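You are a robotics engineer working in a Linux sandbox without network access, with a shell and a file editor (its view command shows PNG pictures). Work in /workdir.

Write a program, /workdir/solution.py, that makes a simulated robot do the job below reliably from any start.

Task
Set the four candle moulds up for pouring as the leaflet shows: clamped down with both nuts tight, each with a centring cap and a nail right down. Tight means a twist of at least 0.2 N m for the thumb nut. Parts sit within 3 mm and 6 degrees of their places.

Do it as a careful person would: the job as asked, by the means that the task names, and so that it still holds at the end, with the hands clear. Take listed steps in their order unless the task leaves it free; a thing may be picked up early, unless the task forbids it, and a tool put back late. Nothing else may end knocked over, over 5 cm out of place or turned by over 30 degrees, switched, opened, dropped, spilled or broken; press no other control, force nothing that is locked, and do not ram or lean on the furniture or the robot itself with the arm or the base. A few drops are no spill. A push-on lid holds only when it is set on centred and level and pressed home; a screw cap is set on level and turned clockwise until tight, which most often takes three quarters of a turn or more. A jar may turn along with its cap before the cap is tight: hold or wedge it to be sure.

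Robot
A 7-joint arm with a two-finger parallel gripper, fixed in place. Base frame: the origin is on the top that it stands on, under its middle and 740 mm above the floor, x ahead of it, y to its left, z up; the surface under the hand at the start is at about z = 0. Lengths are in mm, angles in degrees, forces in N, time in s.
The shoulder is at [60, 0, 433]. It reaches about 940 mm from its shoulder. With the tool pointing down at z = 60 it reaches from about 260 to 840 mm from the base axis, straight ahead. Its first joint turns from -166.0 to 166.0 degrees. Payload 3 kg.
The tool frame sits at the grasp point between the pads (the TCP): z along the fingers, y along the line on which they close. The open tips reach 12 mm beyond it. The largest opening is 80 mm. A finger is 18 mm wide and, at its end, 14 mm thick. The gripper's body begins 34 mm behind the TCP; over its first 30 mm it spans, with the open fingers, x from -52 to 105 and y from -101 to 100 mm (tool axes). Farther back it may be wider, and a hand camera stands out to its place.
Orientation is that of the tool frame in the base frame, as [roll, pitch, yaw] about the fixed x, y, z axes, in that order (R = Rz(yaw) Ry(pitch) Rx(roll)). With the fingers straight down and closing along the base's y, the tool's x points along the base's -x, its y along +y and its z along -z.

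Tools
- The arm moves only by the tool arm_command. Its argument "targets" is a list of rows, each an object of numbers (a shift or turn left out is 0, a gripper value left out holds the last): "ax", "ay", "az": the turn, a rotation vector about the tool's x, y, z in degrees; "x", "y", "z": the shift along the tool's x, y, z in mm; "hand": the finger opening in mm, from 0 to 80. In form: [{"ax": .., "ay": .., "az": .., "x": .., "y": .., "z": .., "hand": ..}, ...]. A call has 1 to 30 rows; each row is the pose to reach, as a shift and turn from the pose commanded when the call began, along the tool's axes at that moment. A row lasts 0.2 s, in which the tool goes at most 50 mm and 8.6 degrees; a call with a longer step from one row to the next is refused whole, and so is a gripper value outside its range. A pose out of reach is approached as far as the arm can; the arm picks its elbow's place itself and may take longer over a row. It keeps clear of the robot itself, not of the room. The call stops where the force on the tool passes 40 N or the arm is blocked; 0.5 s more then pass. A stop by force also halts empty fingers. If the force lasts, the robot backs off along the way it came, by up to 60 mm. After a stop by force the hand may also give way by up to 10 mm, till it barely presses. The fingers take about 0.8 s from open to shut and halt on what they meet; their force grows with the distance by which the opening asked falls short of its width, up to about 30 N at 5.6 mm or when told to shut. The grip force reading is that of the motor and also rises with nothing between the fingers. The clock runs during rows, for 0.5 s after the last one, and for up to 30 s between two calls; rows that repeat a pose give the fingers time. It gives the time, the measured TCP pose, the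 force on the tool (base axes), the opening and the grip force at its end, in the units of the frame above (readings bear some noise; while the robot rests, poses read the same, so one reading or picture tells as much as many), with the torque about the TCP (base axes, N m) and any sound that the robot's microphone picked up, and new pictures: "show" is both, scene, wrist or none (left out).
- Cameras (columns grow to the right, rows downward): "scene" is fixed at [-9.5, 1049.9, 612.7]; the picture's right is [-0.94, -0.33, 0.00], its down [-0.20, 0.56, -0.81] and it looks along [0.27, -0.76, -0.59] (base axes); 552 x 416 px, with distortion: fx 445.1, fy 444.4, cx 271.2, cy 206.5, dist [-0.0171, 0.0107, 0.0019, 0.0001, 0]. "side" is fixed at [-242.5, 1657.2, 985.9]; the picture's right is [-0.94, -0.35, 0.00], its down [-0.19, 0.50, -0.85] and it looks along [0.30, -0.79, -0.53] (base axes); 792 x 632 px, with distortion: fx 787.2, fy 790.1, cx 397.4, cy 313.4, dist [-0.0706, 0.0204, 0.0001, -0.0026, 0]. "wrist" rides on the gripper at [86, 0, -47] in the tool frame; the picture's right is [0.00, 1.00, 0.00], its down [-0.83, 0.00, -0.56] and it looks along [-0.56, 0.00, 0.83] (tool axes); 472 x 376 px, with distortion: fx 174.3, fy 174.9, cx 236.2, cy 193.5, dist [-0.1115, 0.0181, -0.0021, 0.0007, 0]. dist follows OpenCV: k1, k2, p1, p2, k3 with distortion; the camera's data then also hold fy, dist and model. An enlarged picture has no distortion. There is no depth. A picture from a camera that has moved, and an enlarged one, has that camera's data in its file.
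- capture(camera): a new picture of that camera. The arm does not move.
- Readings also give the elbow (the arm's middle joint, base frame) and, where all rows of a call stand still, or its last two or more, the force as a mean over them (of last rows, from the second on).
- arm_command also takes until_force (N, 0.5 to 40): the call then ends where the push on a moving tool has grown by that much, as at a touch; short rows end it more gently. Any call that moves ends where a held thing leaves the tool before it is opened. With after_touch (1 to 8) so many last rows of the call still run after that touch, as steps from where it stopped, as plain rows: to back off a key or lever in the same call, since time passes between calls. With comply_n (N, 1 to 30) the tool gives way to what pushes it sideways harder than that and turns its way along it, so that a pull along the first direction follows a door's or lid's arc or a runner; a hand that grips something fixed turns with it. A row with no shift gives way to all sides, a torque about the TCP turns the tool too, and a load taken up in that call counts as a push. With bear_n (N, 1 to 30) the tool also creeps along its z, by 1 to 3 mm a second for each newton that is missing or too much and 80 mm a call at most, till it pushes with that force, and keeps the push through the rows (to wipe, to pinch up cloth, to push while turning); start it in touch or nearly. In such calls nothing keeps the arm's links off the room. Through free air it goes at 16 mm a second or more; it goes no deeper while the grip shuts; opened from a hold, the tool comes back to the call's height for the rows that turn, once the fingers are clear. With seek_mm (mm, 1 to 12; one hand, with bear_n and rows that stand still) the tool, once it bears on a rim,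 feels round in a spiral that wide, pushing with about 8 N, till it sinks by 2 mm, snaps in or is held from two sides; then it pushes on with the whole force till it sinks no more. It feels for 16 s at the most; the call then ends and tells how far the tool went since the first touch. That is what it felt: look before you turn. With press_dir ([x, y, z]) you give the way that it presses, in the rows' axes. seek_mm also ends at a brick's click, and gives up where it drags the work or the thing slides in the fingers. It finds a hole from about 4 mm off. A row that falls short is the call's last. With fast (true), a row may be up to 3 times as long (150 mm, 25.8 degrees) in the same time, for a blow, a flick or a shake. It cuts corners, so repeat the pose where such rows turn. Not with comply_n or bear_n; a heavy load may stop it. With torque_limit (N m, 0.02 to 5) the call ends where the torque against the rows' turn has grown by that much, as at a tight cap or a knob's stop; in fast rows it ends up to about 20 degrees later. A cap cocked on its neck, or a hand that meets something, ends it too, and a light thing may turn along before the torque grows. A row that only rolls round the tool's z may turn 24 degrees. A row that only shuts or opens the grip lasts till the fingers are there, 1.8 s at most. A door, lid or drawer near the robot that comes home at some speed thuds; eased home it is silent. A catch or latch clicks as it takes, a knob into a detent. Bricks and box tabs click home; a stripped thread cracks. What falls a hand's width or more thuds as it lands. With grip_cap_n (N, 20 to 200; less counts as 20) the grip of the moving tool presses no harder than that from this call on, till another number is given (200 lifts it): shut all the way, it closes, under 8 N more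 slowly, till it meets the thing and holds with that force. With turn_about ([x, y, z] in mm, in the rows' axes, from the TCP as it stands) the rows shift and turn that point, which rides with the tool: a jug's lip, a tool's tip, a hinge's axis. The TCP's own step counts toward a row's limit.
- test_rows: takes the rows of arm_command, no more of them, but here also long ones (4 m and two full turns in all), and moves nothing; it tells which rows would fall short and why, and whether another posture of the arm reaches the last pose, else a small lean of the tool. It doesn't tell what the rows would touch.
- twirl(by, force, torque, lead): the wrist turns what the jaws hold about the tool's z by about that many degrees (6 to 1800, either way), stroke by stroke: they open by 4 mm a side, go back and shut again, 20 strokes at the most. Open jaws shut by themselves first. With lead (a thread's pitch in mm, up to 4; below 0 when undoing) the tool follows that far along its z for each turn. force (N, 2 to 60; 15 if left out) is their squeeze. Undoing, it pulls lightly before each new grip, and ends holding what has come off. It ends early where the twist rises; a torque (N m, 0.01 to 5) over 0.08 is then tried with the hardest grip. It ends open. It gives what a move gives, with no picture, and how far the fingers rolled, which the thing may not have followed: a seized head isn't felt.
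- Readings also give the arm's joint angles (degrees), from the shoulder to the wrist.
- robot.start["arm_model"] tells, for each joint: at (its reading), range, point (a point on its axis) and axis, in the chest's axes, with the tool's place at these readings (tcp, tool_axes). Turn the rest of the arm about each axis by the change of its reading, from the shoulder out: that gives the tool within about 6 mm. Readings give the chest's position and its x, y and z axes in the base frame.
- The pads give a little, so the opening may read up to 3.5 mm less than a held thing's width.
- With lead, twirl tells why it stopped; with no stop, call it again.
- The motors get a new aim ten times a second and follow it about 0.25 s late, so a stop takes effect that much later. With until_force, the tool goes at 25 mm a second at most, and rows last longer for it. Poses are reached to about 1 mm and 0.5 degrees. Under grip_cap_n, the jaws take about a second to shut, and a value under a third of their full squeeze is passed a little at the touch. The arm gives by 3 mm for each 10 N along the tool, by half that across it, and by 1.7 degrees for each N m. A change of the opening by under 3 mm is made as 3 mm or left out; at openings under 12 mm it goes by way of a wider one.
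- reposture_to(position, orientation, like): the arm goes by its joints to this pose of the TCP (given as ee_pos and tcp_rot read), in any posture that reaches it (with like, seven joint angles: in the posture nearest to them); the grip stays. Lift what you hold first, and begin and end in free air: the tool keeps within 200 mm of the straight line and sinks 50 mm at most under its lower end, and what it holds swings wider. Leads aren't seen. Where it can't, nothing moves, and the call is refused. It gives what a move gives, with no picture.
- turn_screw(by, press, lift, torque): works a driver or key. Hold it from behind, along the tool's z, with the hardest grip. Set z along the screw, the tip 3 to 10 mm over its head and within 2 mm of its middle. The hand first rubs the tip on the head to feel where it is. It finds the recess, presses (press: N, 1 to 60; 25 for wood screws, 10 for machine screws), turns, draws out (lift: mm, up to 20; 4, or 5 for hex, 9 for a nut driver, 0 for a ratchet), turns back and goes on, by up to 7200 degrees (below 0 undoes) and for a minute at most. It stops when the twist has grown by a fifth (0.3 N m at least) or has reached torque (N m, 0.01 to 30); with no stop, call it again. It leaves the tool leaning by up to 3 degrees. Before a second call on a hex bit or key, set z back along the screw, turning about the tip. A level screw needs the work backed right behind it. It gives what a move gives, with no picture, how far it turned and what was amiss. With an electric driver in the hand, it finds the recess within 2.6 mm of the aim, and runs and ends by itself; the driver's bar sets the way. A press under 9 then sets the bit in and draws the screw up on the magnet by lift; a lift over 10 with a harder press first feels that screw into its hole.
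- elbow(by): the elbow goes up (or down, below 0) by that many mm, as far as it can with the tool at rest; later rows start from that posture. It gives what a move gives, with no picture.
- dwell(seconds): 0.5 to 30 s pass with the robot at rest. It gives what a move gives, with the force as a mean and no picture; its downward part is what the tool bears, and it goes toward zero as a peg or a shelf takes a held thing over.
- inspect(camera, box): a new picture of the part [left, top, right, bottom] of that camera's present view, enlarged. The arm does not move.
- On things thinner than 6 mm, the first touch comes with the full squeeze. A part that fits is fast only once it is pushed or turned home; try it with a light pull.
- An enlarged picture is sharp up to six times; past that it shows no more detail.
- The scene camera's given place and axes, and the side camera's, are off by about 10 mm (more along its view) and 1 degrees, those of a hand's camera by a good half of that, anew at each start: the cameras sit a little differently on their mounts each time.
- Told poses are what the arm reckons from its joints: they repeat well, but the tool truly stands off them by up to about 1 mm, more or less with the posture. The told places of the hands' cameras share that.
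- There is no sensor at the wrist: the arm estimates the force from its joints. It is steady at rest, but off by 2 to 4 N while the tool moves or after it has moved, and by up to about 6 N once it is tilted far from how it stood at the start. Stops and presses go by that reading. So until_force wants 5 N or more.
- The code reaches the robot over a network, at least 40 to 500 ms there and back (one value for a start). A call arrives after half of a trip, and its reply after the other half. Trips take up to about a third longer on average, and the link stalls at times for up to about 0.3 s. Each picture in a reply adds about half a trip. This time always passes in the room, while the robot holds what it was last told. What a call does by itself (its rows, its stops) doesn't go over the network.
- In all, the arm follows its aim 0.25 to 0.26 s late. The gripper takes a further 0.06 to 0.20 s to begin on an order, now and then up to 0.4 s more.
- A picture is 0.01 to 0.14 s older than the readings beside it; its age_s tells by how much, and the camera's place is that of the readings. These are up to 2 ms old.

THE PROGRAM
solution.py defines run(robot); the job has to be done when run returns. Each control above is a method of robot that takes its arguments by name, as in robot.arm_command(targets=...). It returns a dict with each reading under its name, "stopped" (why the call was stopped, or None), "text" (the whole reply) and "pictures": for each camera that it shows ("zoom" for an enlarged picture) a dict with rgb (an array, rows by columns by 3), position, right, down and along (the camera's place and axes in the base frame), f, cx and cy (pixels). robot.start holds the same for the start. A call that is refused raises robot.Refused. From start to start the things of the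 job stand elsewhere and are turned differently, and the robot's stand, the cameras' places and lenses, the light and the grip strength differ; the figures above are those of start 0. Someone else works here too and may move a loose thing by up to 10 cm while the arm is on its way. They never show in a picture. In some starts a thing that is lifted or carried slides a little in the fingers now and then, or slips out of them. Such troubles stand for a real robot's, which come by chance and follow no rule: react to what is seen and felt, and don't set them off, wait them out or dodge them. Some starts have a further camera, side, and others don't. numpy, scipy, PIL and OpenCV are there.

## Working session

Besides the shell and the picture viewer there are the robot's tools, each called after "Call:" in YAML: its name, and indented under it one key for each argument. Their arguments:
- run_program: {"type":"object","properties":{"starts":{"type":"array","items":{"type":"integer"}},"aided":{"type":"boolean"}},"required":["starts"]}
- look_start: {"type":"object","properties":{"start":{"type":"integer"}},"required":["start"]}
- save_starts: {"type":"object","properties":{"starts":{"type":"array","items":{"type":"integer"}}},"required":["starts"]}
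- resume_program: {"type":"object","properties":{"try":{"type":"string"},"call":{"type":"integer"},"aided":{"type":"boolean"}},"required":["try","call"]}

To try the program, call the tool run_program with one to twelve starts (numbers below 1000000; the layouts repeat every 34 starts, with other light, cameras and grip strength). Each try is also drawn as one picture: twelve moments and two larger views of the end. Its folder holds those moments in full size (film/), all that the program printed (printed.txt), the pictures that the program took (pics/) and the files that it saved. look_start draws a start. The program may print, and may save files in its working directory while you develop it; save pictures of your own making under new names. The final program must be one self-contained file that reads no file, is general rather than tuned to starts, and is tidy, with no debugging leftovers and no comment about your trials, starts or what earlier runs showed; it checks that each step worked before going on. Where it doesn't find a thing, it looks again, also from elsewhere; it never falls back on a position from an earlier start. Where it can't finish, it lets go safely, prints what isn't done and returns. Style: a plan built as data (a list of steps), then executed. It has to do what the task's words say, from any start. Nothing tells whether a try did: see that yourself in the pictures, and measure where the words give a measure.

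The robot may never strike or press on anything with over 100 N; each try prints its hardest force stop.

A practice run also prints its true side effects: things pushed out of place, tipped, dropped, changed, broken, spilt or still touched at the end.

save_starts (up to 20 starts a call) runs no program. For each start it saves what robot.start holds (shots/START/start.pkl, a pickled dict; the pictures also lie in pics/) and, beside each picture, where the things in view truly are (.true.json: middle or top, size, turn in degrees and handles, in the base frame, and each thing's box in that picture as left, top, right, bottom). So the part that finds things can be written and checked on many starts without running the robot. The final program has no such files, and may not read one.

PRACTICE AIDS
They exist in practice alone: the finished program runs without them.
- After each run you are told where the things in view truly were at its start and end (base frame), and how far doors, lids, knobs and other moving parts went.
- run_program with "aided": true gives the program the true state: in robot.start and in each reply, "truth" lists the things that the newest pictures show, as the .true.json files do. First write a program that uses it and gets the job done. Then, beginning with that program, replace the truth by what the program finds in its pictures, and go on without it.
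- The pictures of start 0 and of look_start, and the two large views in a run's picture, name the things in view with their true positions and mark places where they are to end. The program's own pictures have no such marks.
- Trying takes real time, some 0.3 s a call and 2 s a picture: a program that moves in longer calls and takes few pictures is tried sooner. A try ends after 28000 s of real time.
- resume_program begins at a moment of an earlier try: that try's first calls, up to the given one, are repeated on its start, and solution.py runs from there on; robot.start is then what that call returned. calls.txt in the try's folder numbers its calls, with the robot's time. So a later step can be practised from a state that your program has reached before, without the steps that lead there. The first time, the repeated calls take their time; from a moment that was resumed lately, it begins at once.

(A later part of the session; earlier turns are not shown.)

View /workdir/my/b.png

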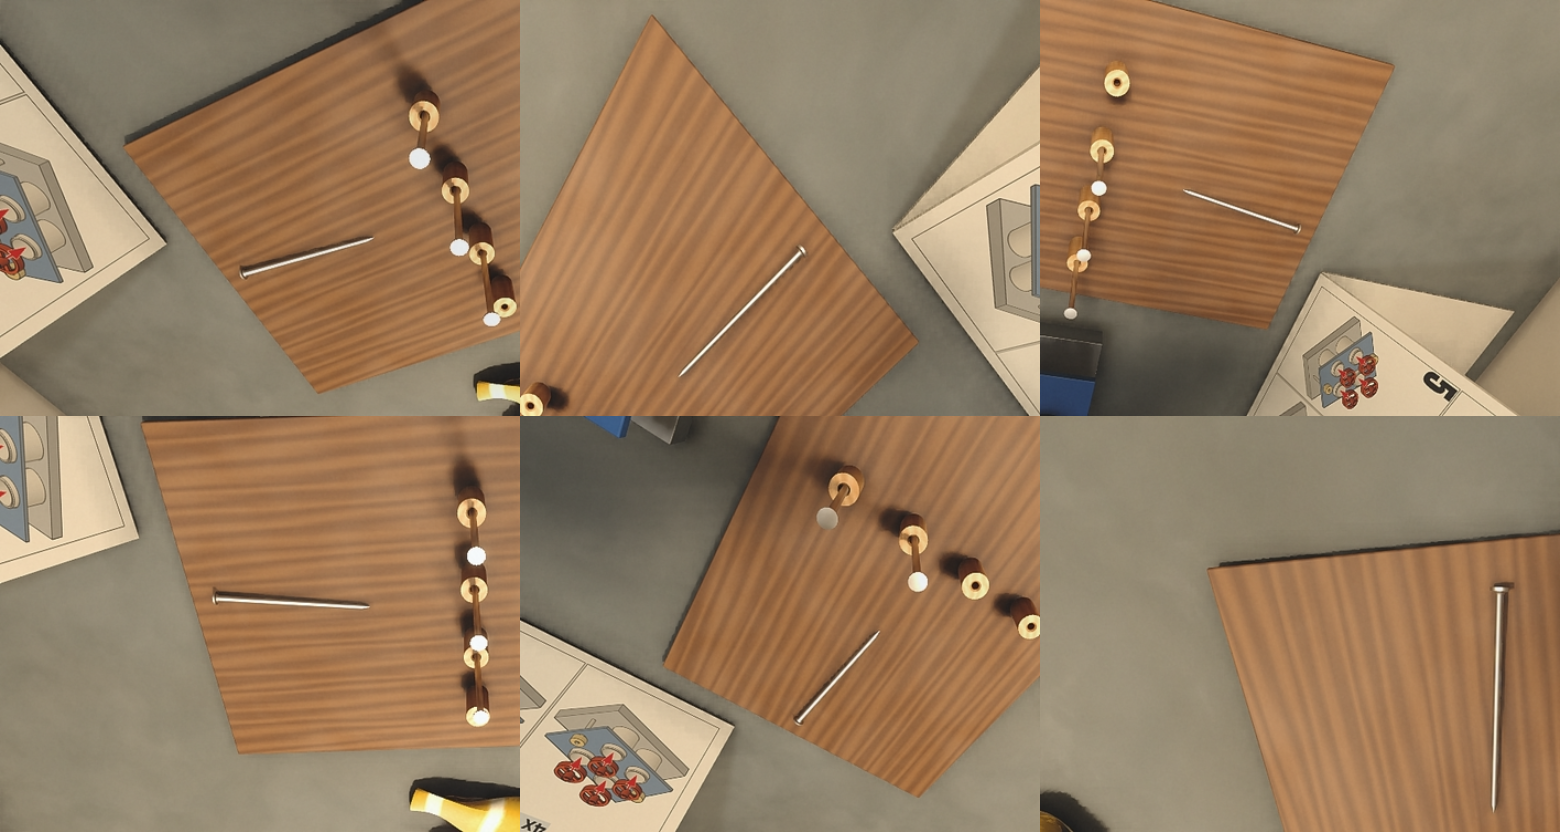

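```bash
cd /workdir && wc -l src/*.py && cat src/s8_job.py
```

```text
   27 src/s0_head.py
  263 src/s1_geometry.py
   92 src/s2_shapes.py
  113 src/s3_kinematics.py
  328 src/s4_vision.py
  234 src/s5_planning.py
  144 src/s6_arm.py
  323 src/s7_bench.py
  440 src/s8_job.py
 1964 total
# ----------------------------------------------------------------------------------------- the job

HOVER = 45  # How high over a part the hand stands to look at it closely.
# The sideways shifts that are tried in turn when a part catches on the rim of its seat.
NUDGES = [(0, 0), (0, 0), (0.8, 0), (-0.8, 0), (0, 0.8), (0, -0.8), *grid((-1, 1), (-1, 1))]
CLAMP_TOP, PITCH, TWIST = 68, 1.25, 0.3
ROUND_NUT = 38  # The opening with which the fingers turn freely round a nut.
STROKES = (108, 72, 36)  # Turns that bring the pads from flat to flat of a nut's ten.


class Seat(NamedTuple):
    """Where a part belongs, in the cooling plate's frame."""

    name: str
    kind: Kind
    T: np.ndarray


def descent(T, load=None):
    """Poses on the way straight down to T."""
    height = max(aloft(T, load)[2, 3] - T[2, 3], HOVER)
    return [raised(T, by) for by in (height, height / 2 + 10, 20, 0)]


def landings(goals, load):
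    """The options for lowering a load onto one of the (cost, pose) goals."""
    grip = inv(load.T)
    tools = [(cost, goal @ grip, goal) for cost, goal in goals]
    return [(cost + lean_cost(T), descent(T, load), goal) for cost, T, goal in tools
            if is_level(T) and lean_of(T) < 85]


def attitudes(part):
    """The groups of turns with which a part may be set down: at each stage, and as it is."""
    stages = [[pitched(tilt) @ at(yaw=spin) for spin in range(0, 360, 15 if tilt else 360)]
              for tilt in part.kind.stages]
    return [*stages, [pose(part.T[:3, :3], 0)]]


class Fitter:
    """The steps of the job. Each may be run again after a setback."""

    def __init__(self, robot):
        self.arm = Arm(robot)
        self.bench, self.grasp = Bench(self.arm), None
        self.trying, self.flops = [], []  # The tool's pose in this try, and in those that failed.

    @property
    def girth(self):
        """How wide the load is when it isn't squeezed."""
        return max(self.arm.opening, self.grasp.width if self.arm.load.kind.give else 0)

    def survey(self):
        self.bench.survey()

    def reluctance(self, T):
        """A cost that makes a new try differ from those that failed."""
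        return 2 * sum(norm(motion_of(inv(flop) @ T)) < 25 for flop in self.flops)

    def approach(self, options, opening, *without):
        """Brings the hand to the best of these options and gives its label, if there is any."""
        options = [(cost + self.reluctance(poses[-1]), poses, (poses[-1:], label))
                   for cost, poses, label in options]
        _, joints, choice = self.bench.space(*without).cheapest(options, opening, self.arm.joints)
        if choice is None:
            return None
        self.trying, label = choice
        self.bench.travel(joints)
        return label

    def seat_goals(self, seat):
        yaws = (0, 180) if seat.kind.keyed else range(0, 360, 15)
        return [(drop / 10, self.bench.plate.T @ seat.T @ at(z=drop, yaw=yaw))
                for drop in seat.kind.drops for yaw in yaws]

    def free_goals(self, part, turns):
        """Poses in which a part, turned so, can be set down and taken up again."""
        space, goals = self.bench.space(part), []
        rests = [raised(part.shape.resting(turn), 3) for turn in turns]
        height, width, _ = part.kind.holds[-1]
        for spot in self.bench.free_spots(part):
            for yaw in range(0, 360, 30):
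                T, cost = at(*spot, yaw) @ rests[0], 0
                if 70 < tilt_of(T) < 150:
                    again = at(*apply(T, height * UP)) @ grip_pose(12, heading(-T[:, 2]), 40)
                    option = 0, descent(again), None
                    cost = space.cheapest([option], width + SPARE, self.arm.joints)[0]
                goals += [(cost, at(*spot, yaw) @ rest) for rest in rests if cost < np.inf]
        return goals

    def prospects(self, part):
        """Holds and goals with which to set a part down elsewhere, the most upright first."""
        *stages, as_it_is = attitudes(part)
        for turns in stages:
            if tilt_of(turns[0]) < tilt_of(part.T) + 59:
                yield square_holds, self.free_goals(part, turns)
        yield rough_holds, self.free_goals(part, as_it_is)

    def best_grasp(self, part, holds, goals, coming=()):
        """The best grasp that can bring a part to one of the goals, and the posture above it."""
        bodies, best, bound = [*self.bench.bodies(part), *coming], None, np.inf
        space = Space(bodies + self.bench.fences, self.arm.jams)
        for grasp in grasps(part, holds(part), bodies) if goals else ():
            load = part.moved(at(y=grasp.aside) @ inv(grasp.T))
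            way = [*descent(grasp.T), aloft(grasp.T, load)]
            option = grasp.cost + self.reluctance(grasp.T), way, None
            cost, first, _ = space.cheapest([option], grasp.opening, self.arm.joints, bound)
            if first is not None:
                options = [(cost + more, *rest) for more, *rest in landings(goals, load)]
                cost, last, _ = space.cheapest(options, grasp.width + SPARE, first, bound)
                if last is not None:
                    bound, best = cost - 0.05, (grasp._replace(cost=cost), first)
        return best

    def way_out(self, part, coming=()):
        """The best grasp with which to set a part down elsewhere, and the posture above it."""
        plans = (self.best_grasp(part, *prospect, coming) for prospect in self.prospects(part))
        return next(filter(None, plans), None)

    def pick(self, seat):
        """Takes up a part for this seat, or else so that it can be set down and taken anew."""
        bench, kind = self.bench, seat.kind
        in_the_way = bench.riders(bench.plate)
        for part in sorted(bench.stock(kind), key=lambda part: (
                part not in in_the_way, tilt_of(part.T) > 5, -norm(part.middle - SHOULDER))):
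            plan = self.best_grasp(part, square_holds, self.seat_goals(seat)) or self.way_out(part)
            if plan:
                return self.take(part, *plan)
        raise Setback(f"no {kind.name} was found that the hand can take")

    def take(self, part, grasp, joints):
        arm, bench, kind = self.arm, self.bench, part.kind
        self.trying = [grasp.T]
        bench.travel(joints)
        arm.set_opening(grasp.opening)
        T = bench.sight(part) @ grasp.T
        self.lower(T)
        arm.set_opening(0)
        part.T = T @ at(y=grasp.aside) @ inv(T) @ part.T
        if not grasp.least < arm.opening < grasp.width + 3:
            arm.set_opening(grasp.opening)
            raise Setback(f"the fingers didn't close on the {kind.name}")
        self.trying = []
        bench.loose.remove(part)
        arm.load, self.grasp = Part(kind, inv(T) @ part.T), grasp
        arm.rise()

    def make_room(self, kind, seats):
        """Moves aside the parts that would be hard to get at once these seats are filled."""
        coming = [Part(seat.kind, self.bench.plate.T @ seat.T) for seat in seats]
        if self.arm.load:
            self.put_down()
        if self.bench.missing(kind):
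            self.bench.search(kind)
        for part in self.bench.stock(kind):
            if min(body.distance(part.skin).min() for body in coming) < 100:
                now, later = self.way_out(part), self.way_out(part, coming)
                if now and (not later or later[0].cost > now[0].cost + 2.5):
                    self.take(part, *now)
                    self.put_down()

    def carry(self, goals):
        """Brings the load over the easiest of these goals and gives that one, if there is any."""
        return self.approach(landings(goals, self.arm.load), round(self.girth) + SPARE)

    def sight_load(self, view=None):
        """Measures how the part sits in the fingers; tells whether it is seen there."""
        arm, part = self.arm, self.arm.load.moved(self.arm.T)
        view = view or arm.look(around([part], 25))
        view.screens = view.screens[:1]
        axis, closing = part.T[:3, 2], arm.T[:3, 1]
        across = unit(np.cross(closing, axis) + 1e-9 * part.T[:3, 0])
        pads = pose(np.c_[across, np.cross(axis, across), axis], apply(arm.T, PAD_MIDDLE * UP))
        squash = pads @ np.diag([1, arm.opening / self.girth, 1, 1]) @ inv(pads)
        forms = [part, part.moved(squash)] if self.girth > arm.opening + 2 else [part]
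        turn, found = 1.5 * arm.load.kind.keyed, []
        for spans, step in (([3, 0, 3, 0, 2, 0], 1.5),
                            ([12, 0, 32, 0, 50, turn], max(2, part.shape.radius / 20))):
            fits = [locate([view], [form], pads, spans, [2, 1, 2, 1, 2, turn], (), step)
                    for form in forms]
            found.append(max(fits, key=lambda fit: fit[1]))
            if found[0][1] > SURE:
                break
        shifted = found[-1][1] > max(found[0][1] + 0.05, POSSIBLE)
        change, share = found[-1 if shifted else 0]
        if share > FAINT:
            arm.load.T = inv(arm.T) @ change @ part.T
        view.screens = arm.screens()
        return share > FAINT

    def let_go(self, place):
        """Opens the fingers, and looks how the part has come to rest at this place."""
        arm, bench = self.arm, self.bench
        part, opening = Part(arm.load.kind, place), self.girth + SPARE - 3
        arm.load, arm.clue = None, place
        arm.set_opening(opening)
        arm.lift(HOVER)
        change, share = locate([arm.look(around([part], 12))], [part], at(*part.middle),
                               [3, 3, 6, 0, 0, 0], [2, 2, 3, 2, 2, 3], bench.bodies())
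        if share < SURE:
            raise Setback(f"the {part.kind.name} isn't seen where it was let go")
        bench.loose.append(bench.part_at(part.kind, change @ part.T))

    def put_down(self):
        """Sets the load on a free spot by touch; it is turned only if it is seen in the hand."""
        arm, seen = self.arm, self.sight_load()
        part = Part(arm.load.kind, arm.T @ arm.load.T)
        for turns in attitudes(part)[0 if seen else -1:]:
            goal = self.carry(self.free_goals(part, turns))
            if goal is not None:
                if not arm.feel(raised(goal @ inv(arm.load.T), 12), 9):
                    arm.feel(raised(arm.T, -24), 6, step=2)
                self.let_go(goal)
                return
        raise Setback(f"there is no place to put the {part.kind.name} down")

    def lower(self, T):
        """Goes down to T through what should be free air."""
        if self.arm.feel(T, 9):
            self.bench.review()
            raise Setback("the hand met something on its way down")
        if norm(motion_of(inv(T) @ self.arm.T)) > 5:
            raise Setback("the arm fell short on its way down")

    def line_up(self, place, depth):
        """Brings the held part by sight close over a place on the plate; gives it as it is seen."""
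        arm = self.arm
        for _ in range(3):
            goal, held = self.bench.plate.T @ place, arm.load.T
            mouth = square(goal[:2, 3], 25, 25, [goal[2, 3] + depth - 10])
            view = arm.look(np.vstack([around([arm.load.moved(arm.T)], 12), mouth]))
            if not self.sight_load(view) or tilt_of(inv(held) @ arm.load.T) > 10:
                raise Setback(f"the {arm.load.kind.name} has shifted in the fingers")
            goal = self.bench.sight_assembly(view, goal) @ goal
            above = raised(goal @ inv(arm.load.T), depth + 18)
            if norm(motion_of(inv(arm.T) @ above)) < 4:
                break
            self.lower(above)
        return goal

    def insert(self, seat, goal):
        """Lowers the held part into its seat by touch; gives the place where it went in."""
        arm, kind, place = self.arm, seat.kind, inv(self.bench.plate.T) @ goal
        depth = seat.T[2, 3] + kind.entry - goal[2, 3]
        for nudge in NUDGES:
            goal = self.line_up(place, depth)
            tool = at(*nudge) @ goal @ inv(arm.load.T)
            self.lower(raised(tool, depth + 5))
            bottom = raised(tool, 0 if kind is NAILS else -3)
            arm.feel(bottom, 7, step=1.5)
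            for _ in range(3):
                if 1.5 < arm.T[2, 3] - tool[2, 3] < depth - 2:
                    arm.feel(bottom, 15, step=1.5)
            short = arm.T[2, 3] - tool[2, 3]
            if goal[2, 3] + short < seat.T[2, 3] + kind.drops[-1] + 2.5:
                return goal
            arm.lift(depth + 18 - short)
        raise Setback(f"the {kind.name} stopped {short:.0f} mm above its seat")

    def is_seated(self, part, seat):
        miss = inv(self.bench.plate.T @ seat.T) @ part.T
        x, y, z = apply(miss, part.shape.middle) - part.shape.middle
        turn = abs(wrapped(yaw_of(miss), 180)) * part.kind.keyed
        across, along = part.kind.leeway
        return np.hypot(x, y) < across and abs(z) < along and max(tilt_of(miss), turn) < 5

    def fit(self, seat):
        """Puts a part on its seat, after setting it down for a better grip if need be."""
        arm, bench, kind = self.arm, self.bench, seat.kind
        for _ in range(5):
            if not arm.load:
                if bench.missing(kind):
                    bench.search(kind, [bench.plate.T @ seat.T])
                for part in bench.stock(kind):
                    if self.is_seated(part, seat):
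                        bench.loose.remove(part)
                        bench.fitted[seat.name] = Part(kind, bench.plate.T @ seat.T)
                        return
                self.pick(seat)
            goal = self.carry(self.seat_goals(seat)) if self.sight_load() else None
            if goal is None:
                self.put_down()
            else:
                self.let_go(flattened(self.insert(seat, goal), seat.T[2, 3]))
        raise Setback(f"the {kind.name} won't sit in its place")

    def refit(self, seat):
        if seat.name not in self.bench.fitted:
            self.arm.clue = self.bench.plate.T @ seat.T
            self.fit(seat)

    def hover_over(self, seat, height, opening, strokes=(0,)):
        """Brings the hand over a fitted part.

        Gives the pose with the pads at that height, and the first stroke that it has room to roll.
        """
        arm, bench, part = self.arm, self.bench, self.bench.fitted[seat.name]
        poses = [part.T @ grip_pose(height, yaw) for yaw in range(0, 360, 15)]
        options = [(rank, [*descent(T), T @ at(yaw=stroke / 2), T @ at(yaw=stroke)], (T, stroke))
                   for T in poses for rank, stroke in enumerate(strokes)]
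        choice = self.approach(options, opening, part)
        if choice is None:
            raise NoWay(f"the hand can't get over {seat.name}")
        arm.set_opening(opening)
        T = bench.sight_assembly(arm.look(around([part], 35)), part.T) @ choice[0]
        self.lower(raised(T, 25))
        return T, choice[1]

    def over_nut(self, seat):
        """Brings the hand over a nut; gives its gap to the clamp plate, and a grip and stroke."""
        T, stroke = self.hover_over(seat, 14, ROUND_NUT, STROKES)
        nut = self.bench.fitted[seat.name]
        view = self.arm.look(around([nut], 8))
        change, share = locate([view], [nut], nut.T, [1.5, 1.5, 9, 0, 0, 0],
                               [0.5, 0.5, 5, 0, 0, 0], self.bench.bodies(nut))
        if share < LIKELY:
            raise Setback("the nut isn't seen on its stud")
        nut.T = raised(nut.T, change[2, 3])
        return nut.T[2, 3] - CLAMP_TOP, (change @ T, stroke)

    def turn_nut(self, grip, stroke, by, twist=TWIST):
        """Screws a nut down by so many mm, stroke by stroke; tells whether it put up this twist."""
        arm, lead = self.arm, PITCH * stroke / 360
        self.lower(grip)
        for _ in np.arange(0, by, lead):
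            arm.set_opening(0)
            stop = arm.move_by([0, 0, lead, 0, 0, stroke], torque_limit=twist)["stopped"]
            arm.set_opening(ROUND_NUT)
            turned = yaw_of(inv(grip) @ arm.T) if stop else stroke
            if arm.move_by([0, 0, 0, 0, 0, -turned])["stopped"] or (stop and "torque" not in stop):
                raise Setback("the hand met something as it turned")
            if stop:
                return True
        return False

    def run_down(self, seat):
        """Turns a nut till it nearly touches; pulled tight alone it would tip the clamp plate."""
        for _ in range(8):
            gap, hold = self.over_nut(seat)
            if gap < 1.2 or (self.turn_nut(*hold, min(gap - 0.7, 2.6)) and gap < 2):
                return
        raise Setback(f"the nut is still {gap:.1f} mm over the clamp plate")

    def tighten(self, seat):
        """Turns a nut till the twist is felt, or till the hardest grip has slipped round it."""
        felt = any(self.turn_nut(*self.over_nut(seat)[1], 1.4) for _ in range(2))
        if self.over_nut(seat)[0] > 2:
            raise Setback("the nut is stuck" if felt else "the nut doesn't come down")

    def nip_up(self, seat):
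        """Turns a nut on till the hardest grip slips, as the felt twist is only an estimate."""
        gap, hold = self.over_nut(seat)
        self.turn_nut(*hold, max(gap, 0) + 0.7, twist=1.0)

    def press(self, seat):
        """Pushes a nail home with the shut fingertips, and feels that its head is low enough."""
        self.refit(seat)
        T, _ = self.hover_over(seat, 109, 0)
        self.arm.feel(raised(T, -8), 12, step=2.5)
        proud = self.arm.T[2, 3] - T[2, 3]
        self.arm.lift(HOVER)
        if abs(proud) > 2:
            del self.bench.fitted[seat.name]
            raise Setback(f"the nail's head is {proud:.0f} mm off its height")

    def check(self, seats):
        """Looks at these seats from two sides, and fills again any that has lost its part."""
        bench, views = self.bench, []
        for seat in seats:
            self.refit(seat)
        for side in (-70, 70):
            bench.stand_over(bench.plate.middle, 260, side)
            views.append(self.arm.look(around(bench.assembly, 10)))
        bench.sight_assembly(views[-1], bench.plate.T)
        for seat in seats:
            part = bench.fitted[seat.name]
            if ratings(views, [part], ORIGIN[None], 1, bench.bodies(part))[0] < LIKELY:
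                del bench.fitted[seat.name]
                raise Setback(f"{seat.name} isn't seen in its place")

    def give_up(self):
        """Puts down whatever is held and takes the hand away."""
        if self.arm.load:
            with suppress(Setback):
                self.put_down()
        if self.arm.load:
            self.arm.feel(raised(self.arm.T, -self.arm.T[2, 3]), 6)
            self.let_go(self.arm.T @ self.arm.load.T)
        self.arm.rise()


def seats(kind, places, z):
    return [Seat(f"{kind.name} {k + 1}", kind, at(*place, z)) for k, place in enumerate(places)]


def build_plan(plate):
    """The job as a list of (what it is called, step, arguments), the nearest recess first."""
    recesses = sorted(RECESSES, key=lambda place: norm(apply(plate.T, (*place, 0)) - SHOULDER))
    moulds, caps, nails = (seats(kind, recesses, z) for kind, z in
                           ((MOULDS, 10), (CAPS, 71.2), (NAILS, 14)))
    clamp, nuts = Seat(CLAMPS.name, CLAMPS, at(z=62)), seats(NUTS, STUDS, 75.4)
    return [*((f"fit {seat.name}", Fitter.fit, (seat,)) for seat in moulds),
            ("check the moulds", Fitter.check, (moulds,)),
            ("clear nuts from the plate's side", Fitter.make_room, (NUTS, [clamp, *nuts])),
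            ("clear caps from the plate's side", Fitter.make_room, (CAPS, [clamp, *nuts])),
            *((f"fit {seat.name}", Fitter.fit, (seat,)) for seat in [clamp, *nuts]),
            *((f"run {seat.name} down", Fitter.run_down, (seat,)) for seat in nuts[::-1]),
            *((f"tighten {seat.name}", Fitter.tighten, (seat,)) for seat in nuts * 2),
            *((f"nip {seat.name} up", Fitter.nip_up, (seat,)) for seat in nuts),
            *((f"fit {seat.name}", Fitter.fit, (seat,)) for seat in caps + nails),
            *((f"press {seat.name} home", Fitter.press, (seat,)) for seat in nails),
            ("check the set-up", Fitter.check, (caps,))]


def attempt(fitter, name, step, arguments, tries=15):
    """Runs a step till it works; tells whether it did."""
    fitter.flops = []
    for _ in range(tries):
        fitter.trying = []
        try:
            step(fitter, *arguments)
            return True
        except (Setback, ValueError) as setback:
            fitter.flops += fitter.trying
            print(f"{name}: {setback}")
    return False


def run(robot):
    fitter = Fitter(robot)
    if not attempt(fitter, "find the parts", Fitter.survey, ()):
        print("Not done: the kit wasn't found, so nothing is set up")
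        return
    plan = build_plan(fitter.bench.plate)
    for done, entry in enumerate(plan):
        if not attempt(fitter, *entry):
            attempt(fitter, "let go", Fitter.give_up, (), tries=2)
            print("Not done: " + ", ".join(name for name, _, _ in plan[done:]))
            return
    print("The moulds are ready for pouring.")
```

```bash
cd /workdir && cat src/s0_head.py src/s1_geometry.py src/s2_shapes.py
```

```text
"""Sets four candle moulds up for pouring, in the order that the leaflet shows.

The parts are found by fitting their edges to the wrist camera's pictures. Each is gripped in a way
that the arm can reach and that clears the things around, measured again in the hand, lowered by
touch and checked. Lengths are in mm, angles in degrees, forces in N.
"""
import heapq
from contextlib import suppress
from copy import copy
from functools import cached_property, lru_cache, reduce
from itertools import cycle, groupby
from typing import NamedTuple

import cv2
import numpy as np
from numpy.linalg import inv, norm
from scipy.optimize import least_squares
from scipy.spatial import cKDTree
from scipy.spatial.transform import Rotation


class Setback(Exception):
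    """An attempt failed in a way that a fresh look and another try may mend."""


class NoWay(Setback):
    """The arm can't make a move; it hasn't begun it."""
# ---------------------------------------------------------------------------------------- geometry

UP = np.array([0.0, 0.0, 1.0])


def pose(rotation, position):
    T = np.eye(4)
    T[:3, :3], T[:3, 3] = rotation, position
    return T


def motion(v):
    """The transform (or a stack of them) for a shift and a rotation vector, six numbers in all."""
    v = np.asarray(v, float)
    T = np.tile(np.eye(4), v.shape[:-1] + (1, 1))
    T[..., :3, :3] = Rotation.from_rotvec(v[..., 3:], degrees=True).as_matrix()
    T[..., :3, 3] = v[..., :3]
    return T


def motion_of(T):
    return np.r_[T[:3, 3], Rotation.from_matrix(T[:3, :3]).as_rotvec(degrees=True)]


def at(x=0.0, y=0.0, z=0.0, yaw=0.0):
    return motion([x, y, z, 0, 0, yaw])


def pitched(angle):
    return motion([0, 0, 0, 0, angle, 0])


def raised(T, by):
    return at(z=by) @ T


def apply(T, points):
    return np.asarray(points, float) @ T[:3, :3].T + T[:3, 3]


def unit(v):
    return v / np.maximum(norm(v, axis=-1, keepdims=True), 1e-12)


def wrapped(angle, period=360):
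    return (angle + period / 2) % period - period / 2


def heading(v):
    return np.degrees(np.arctan2(v[1], v[0]))


def yaw_of(T):
    return heading(T[:3, 0])


def tilt_of(T):
    return np.degrees(np.arccos(np.clip(T[2, 2], -1, 1)))


def flattened(T, z=0):
    return at(*T[:2, 3], z, yaw_of(T))


def grid(*axes):
    return np.stack(np.meshgrid(*axes, indexing="ij"), -1).reshape(-1, len(axes)).astype(float)


def spread(half, step):
    """Evenly spaced values from -half to half, zero among them, at most a step apart."""
    return np.linspace(-half, half, 2 * int(np.ceil(half / step)) + 1)


class Prism:
    """An upright cylinder (size: radius) or block (size: half sides) with holes (x, y, radius)."""

    def __init__(self, z0, z1, size, centre=(0, 0), holes=()):
        self.z0, self.z1, self.size, self.holes = z0, z1, size, list(holes)
        self.centre = np.array(centre, float)
        self.round = np.isscalar(size)

    def distance(self, points):
        x, y, z = points.T
        dx, dy = x - self.centre[0], y - self.centre[1]
        if self.round:
            d = np.hypot(dx, dy) - self.size
        else:
            d = np.maximum(abs(dx) - self.size[0], abs(dy) - self.size[1])
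        for hx, hy, radius in self.holes:
            d = np.maximum(d, radius - np.hypot(x - hx, y - hy))
        return np.maximum(d, np.maximum(self.z0 - z, z - self.z1))

    def crossed(self, points, rays, length):
        """How much material lies on each of these rays."""
        def slab(k, low, high):
            a, b = (low - points[:, k]) / rays[:, k], (high - points[:, k]) / rays[:, k]
            return np.minimum(a, b), np.maximum(a, b)

        def disc(centre, radius):
            q = points[:, :2] - centre
            a, b = (rays[:, :2] ** 2).sum(1), (q * rays[:, :2]).sum(1)
            root = np.sqrt(np.maximum(b * b - a * ((q * q).sum(1) - radius ** 2), 0))
            return (-b - root) / a, (-b + root) / a

        if self.round:
            spans = [disc(self.centre, self.size)]
        else:
            spans = [slab(k, c - h, c + h) for k, (c, h) in enumerate(zip(self.centre, self.size))]
        enter, leave = 0, length
        for a, b in spans + [slab(2, self.z0, self.z1)]:
            enter, leave = np.maximum(enter, a), np.minimum(leave, b)
        inside = np.maximum(leave - enter, 0)
        for x, y, radius in self.holes if inside.any() else ():
            a, b = disc((x, y), radius)
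            inside -= np.maximum(np.minimum(leave, b) - np.maximum(enter, a), 0)
        return inside

    def outline(self, step, least=16):
        """Points and directions along the edges of the cross-section."""
        points, tangents = [], []
        for x, y, radius in self.holes + ([(*self.centre, self.size)] if self.round else []):
            n = max(least, int(2 * np.pi * radius / step))
            a = (np.arange(n) + 0.5) * 2 * np.pi / n
            points.append(np.c_[x + radius * np.cos(a), y + radius * np.sin(a)])
            tangents.append(np.c_[-np.sin(a), np.cos(a)])
        if not self.round:
            corners = self.centre + np.array([[1, 1], [-1, 1], [-1, -1], [1, -1]]) * self.size
            for a, b in zip(corners, np.roll(corners, -1, 0)):
                n = max(2, int(norm(b - a) / step))
                points.append(a + np.outer((np.arange(n) + 0.5) / n, b - a))
                tangents.append(np.tile(unit(b - a), (n, 1)))
        return np.vstack(points), np.vstack(tangents)

    def skin(self, step):
        """Points all over the sides and the top."""
        rim = self.outline(step, least=6)[0]
        levels = np.linspace(self.z0, self.z1, int((self.z1 - self.z0) / (2 * step)) + 2)
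        hx, hy = np.broadcast_to(self.size, 2)
        top = grid(self.centre[0] + spread(hx, 2 * step), self.centre[1] + spread(hy, 2 * step),
                   [self.z1])
        sides = [np.c_[rim, np.full(len(rim), z)] for z in levels]
        return np.vstack(sides + [top[self.distance(top) < 0.01]])


class Shape:
    """A solid made of prisms, with points a step apart along its sharp outer edges."""

    def __init__(self, step, *prisms):
        self.step, self.prisms = step, prisms
        points, tangents = [], []
        for prism in prisms:
            rim, along = prism.outline(step)
            for z in (prism.z0, prism.z1):
                points.append(np.c_[rim, np.full(len(rim), z)])
                tangents.append(np.c_[along, np.zeros(len(rim))])
        points, tangents = np.vstack(points), np.vstack(tangents)
        across = np.cross(tangents, UP)
        filled = sum(self.distance(points + 0.05 * (a * across + b * UP)) < 0
                     for a in (-1, 1) for b in (-1, 1))
        self.points, self.tangents = points[filled == 1], tangents[filled == 1]
        self.skin = np.vstack([prism.skin(max(step, 4)) for prism in prisms])
        self.middle = UP * (self.skin[:, 2].min() + self.skin[:, 2].max()) / 2
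        self.radius = norm(self.skin - self.middle, axis=1).max()

    def distance(self, points):
        return reduce(np.minimum, (prism.distance(points) for prism in self.prisms))

    def resting(self, turn):
        """The pose in which, turned so, it stands on z = 0 with its middle over the origin."""
        x, y, _ = apply(turn, self.middle)
        return at(-x, -y, -apply(turn, self.skin)[:, 2].min()) @ turn

    def hides(self, points, eye):
        length = norm(eye - points, axis=1)
        rays = unit(eye - points + 1e-6)
        hidden = norm(np.cross(self.middle - points, rays), axis=1) < self.radius + 1
        if hidden.any():
            near = points[hidden], rays[hidden], length[hidden]
            hidden[hidden] = sum(prism.crossed(*near) for prism in self.prisms) > 0.2
        return hidden

    def edges(self, eye):
        """The sharp edges, and the outlines that the round sides have from this eye."""
        points, tangents = [self.points], [self.tangents]
        for prism in self.prisms:
            to_eye = eye[:2] - prism.centre
            n = int((prism.z1 - prism.z0) / self.step)
            if prism.round and n and norm(to_eye) > 1.1 * prism.size:
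                levels = prism.z0 + (np.arange(n) + 0.5) / n * (prism.z1 - prism.z0)
                for side in (-1, 1):
                    a = np.radians(heading(to_eye)) + side * np.arccos(prism.size / norm(to_eye))
                    foot = prism.centre + prism.size * np.array([np.cos(a), np.sin(a)])
                    points.append(np.c_[np.tile(foot, (n, 1)), levels])
                    tangents.append(np.tile(UP, (n, 1)))
        return np.vstack(points), np.vstack(tangents)


class Body:
    """A shape at a pose in the base frame."""

    def __init__(self, shape, T):
        self.shape, self.T = shape, T

    @property
    def middle(self):
        return apply(self.T, self.shape.middle)

    @property
    def skin(self):
        return apply(self.T, self.shape.skin)

    def moved(self, change):
        return Body(self.shape, change @ self.T)

    def distance(self, points):
        return self.shape.distance(apply(inv(self.T), points))

    def overlaps(self, other, depth=2):
        if self.shape is other.shape and norm(self.middle - other.middle) < self.shape.radius / 2:
            return True
        return other.distance(np.vstack([self.skin, (self.skin + self.middle) / 2])).min() < -depth


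def around(bodies, margin):
    """Points that enclose these bodies with a margin."""
    points = np.vstack([body.skin[::5] for body in bodies])
    return (points[:, None] + margin * np.vstack([np.eye(3), -np.eye(3)])).reshape(-1, 3)


def clearance(bodies, points):
    """How far each point is from these bodies and from the bench."""
    return reduce(np.minimum, (body.distance(points) for body in bodies), points[:, 2])


def settled(body, bodies):
    """The nearby pose in which a lying rod rests lowest on these bodies."""
    frame, steps = at(*body.middle, heading(body.T[:, 2])), spread(8, 0.5)
    poses = frame @ motion(grid([0], [0], steps, [0], steps, [0])) @ inv(frame) @ body.T
    points = body.shape.skin @ poses[:, :3, :3].transpose(0, 2, 1) + poses[:, None, :3, 3]
    near = [other for other in bodies if other.distance(body.skin).min() < 15]
    gaps = clearance(near, points.reshape(-1, 3)).reshape(len(poses), -1).min(1)
    return poses[np.argmax(gaps > -0.2)]


def square(centre, half, step, levels=(0,)):
    return grid(centre[0] + spread(half, step), centre[1] + spread(half, step), levels)


def footings(bodies, centre, half, step):
    """Spots in a square round the centre where a thing may lie: on the bench or on a flat body."""
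    levels = {round(body.T[2, 3] + prism.z1) for body in bodies if tilt_of(body.T) < 3
              for prism in body.shape.prisms if not prism.round and min(prism.size) > 20}
    spots = square(centre, half, step, [0, *levels])
    return spots[(clearance(bodies, spots - UP) < 0) & (clearance(bodies, spots + 2 * UP) > 0)]


def perches(bodies, centre, half, step, reach):
    """Spots in a square round the centre where a thing may have come to rest on these bodies."""
    cloud, spots = np.vstack([body.skin for body in bodies]), square(centre, half, step)
    for level in (40, 75):
        tree = cKDTree(cloud[cloud[:, 2] > level - 10, :2])
        spots[tree.query(spots[:, :2], distance_upper_bound=reach)[0] < reach, 2] = level
    return spots[spots[:, 2] > 0]
# ------------------------------------------------------------------------------- the things' shapes

RECESSES = [(x, y) for x in (-37, 37) for y in (-37, 37)]
STUDS = [(-90, 0), (90, 0)]
SLEEVES = [(x, -46) for x in (-67.5, -22.5, 22.5, 67.5)]
BOARD_TOP = 9


def tube(z0, z1, radius, bore, centre=(0, 0)):
    return Prism(z0, z1, radius, centre, [(*centre, bore)])


def block(xs, ys, zs):
    return Prism(*zs, (np.ptp(xs) / 2, np.ptp(ys) / 2), (np.mean(xs), np.mean(ys)))


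PLATE = Shape(4, Prism(0, 10, (110, 75)),
              Prism(10, 21, (110, 75), holes=[(*c, 26.75) for c in RECESSES]),
              *[Prism(21, 85, 3.8, c) for c in STUDS], *[Prism(85, 86, 3, c) for c in STUDS])
MOULD = Shape(3, Prism(0, 1.4, 24.6), tube(1.4, 52, 26, 18.9), tube(52, 66.5, 22.5, 18.9),
              tube(66.5, 68, 21, 18.9))
CLAMP = Shape(4, Prism(0, 6, (105, 70), holes=[(*c, 23.5) for c in RECESSES]
                       + [(*c, 4.9) for c in STUDS]), Prism(6, 31, 8.9), Prism(31, 32, 7.7))
NUT = Shape(1.5, tube(0, 1, 8, 5.3), tube(1, 5, 8, 4.3), tube(5, 16, 13.3, 4.3))
CAP = Shape(2.5, tube(0, 7, 26, 23), tube(7, 11, 26, 20.5),
            Prism(7, 10.2, (21, 3.8), holes=[(0, 0, 4)]), tube(7, 20, 7.5, 2.2),
            tube(20, 23, 7.5, 5.2))
NAIL_HEAD = Shape(1, Prism(98.5, 100, 4.2))
NAIL = Shape(3, Prism(0, 3, (0.2, 0.2)), Prism(3, 98.5, 1.9), *NAIL_HEAD.prisms)
BOARD = Shape(6, Prism(0, BOARD_TOP, (115, 140)))
RACK = Shape(4, *BOARD.prisms, *[tube(BOARD_TOP, 39, 9, 2.6, c) for c in SLEEVES])
LEAFLET = Shape(8, Prism(0, 2, (210, 148)))
STAND = Shape(6, block((-200, 148), (-136, 216), (64, 100)))


def gripper(opening):
    """The fingers and the hand's body in the tool frame."""
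    inner = opening / 2
    fingers = [block((-half, half), (side * (inner + a), side * (inner + b)), zs)
               for side in (-1, 1) for half, a, b, zs in
               ((9, 0, 14.5, (-6, 12)), (10.5, 5, 22, (-16, -6)), (10.5, 5, 26.5, (-34, -16)))]
    return fingers + [block((-20, 20), (-101, 101), (-50, -34)),
                      block((-25, 25), (-102, 102), (-75, -50)),
                      block((-32, 32), (-104, 104), (-120, -75))]


HAND_FITTINGS = [block((-52, -20), (-21, 21), (-92, -47)), block((78, 108), (-17, 17), (-60, -43)),
                 block((78, 120), (-17, 17), (-88, -55)), block((25, 90), (-8, 8), (-112, -70))]
HAND = Shape(30, *gripper(50), *HAND_FITTINGS)


class Kind(NamedTuple):
    """A sort of part."""

    name: str
    shape: Shape
    number: int
    holds: list  # Where the pads may take it: height, width, and how much higher they may sit.
    entry: float  # How deep its seat guides it.
    tilts: tuple  # How it may lie when it has fallen over.
    stages: tuple  # The tilts at which it may be set down on its way to upright.
    keyed: bool = False  # Whether it has a long axis to be lined up.
    drops: tuple = (0,)  # How far above its seat it may be let go.
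    slide: float = 0  # How far the fingers may draw it over the ground.
    give: float = 0  # The share of its width by which the fingers may squash it.
    leeway: tuple = (2.5, 2)  # How far beside and above its seat it may be seen once let go.

    def rests(self, tilts, step):
        """Its poses on the ground at these tilts, turned so that its rim goes round by steps."""
        step = np.degrees(1.5 * step / self.shape.radius)
        return [at(yaw=yaw) @ self.shape.resting(pitched(tilt)) for tilt in tilts
                for yaw in np.arange(0, 180 if self.keyed and not tilt % 180 else 360,
                                     step / max(np.sin(np.radians(tilt)), self.keyed, 0.001))]


CLAMPS = Kind("clamp plate", CLAMP, 1, [(19, 18, 4)], 24, tilts=(6, 15), stages=(0,), keyed=True)
MOULDS = Kind("mould", MOULD, 4, [(62.5, 44.5, 3), (42, 51.5, 1)], 11,
              tilts=(90, 180, 12), stages=(0, 90), give=0.2)
CAPS = Kind("cap", CAP, 4, [(21.5, 14.5, 4.5), (6, 51.5, 8)], 7,
            tilts=(15, 147, 180, 90), stages=(0, 30, 60, 144), keyed=True, slide=26)
NUTS = Kind("nut", NUT, 2, [(12.5, 25, 6), (8, 25, 7)], 11,
            tilts=(14, 32, 50, 70, 90, 180), stages=(0, 106), leeway=(9, 8))
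NAILS = Kind("nail", NAIL, 4, [(86.5, 3.7, 1), (83, 3.7, 11)], 78,
             tilts=(89, 82, 74, 66, 56, 45, 18, 9), stages=(90,), drops=(6, 10, 14, 25, 40),
             leeway=(5, 6))
KINDS = [CLAMPS, MOULDS, CAPS, NAILS, NUTS]


class Part(Body):
    def __init__(self, kind, T):
        super().__init__(kind.shape, T)
        self.kind = kind
```

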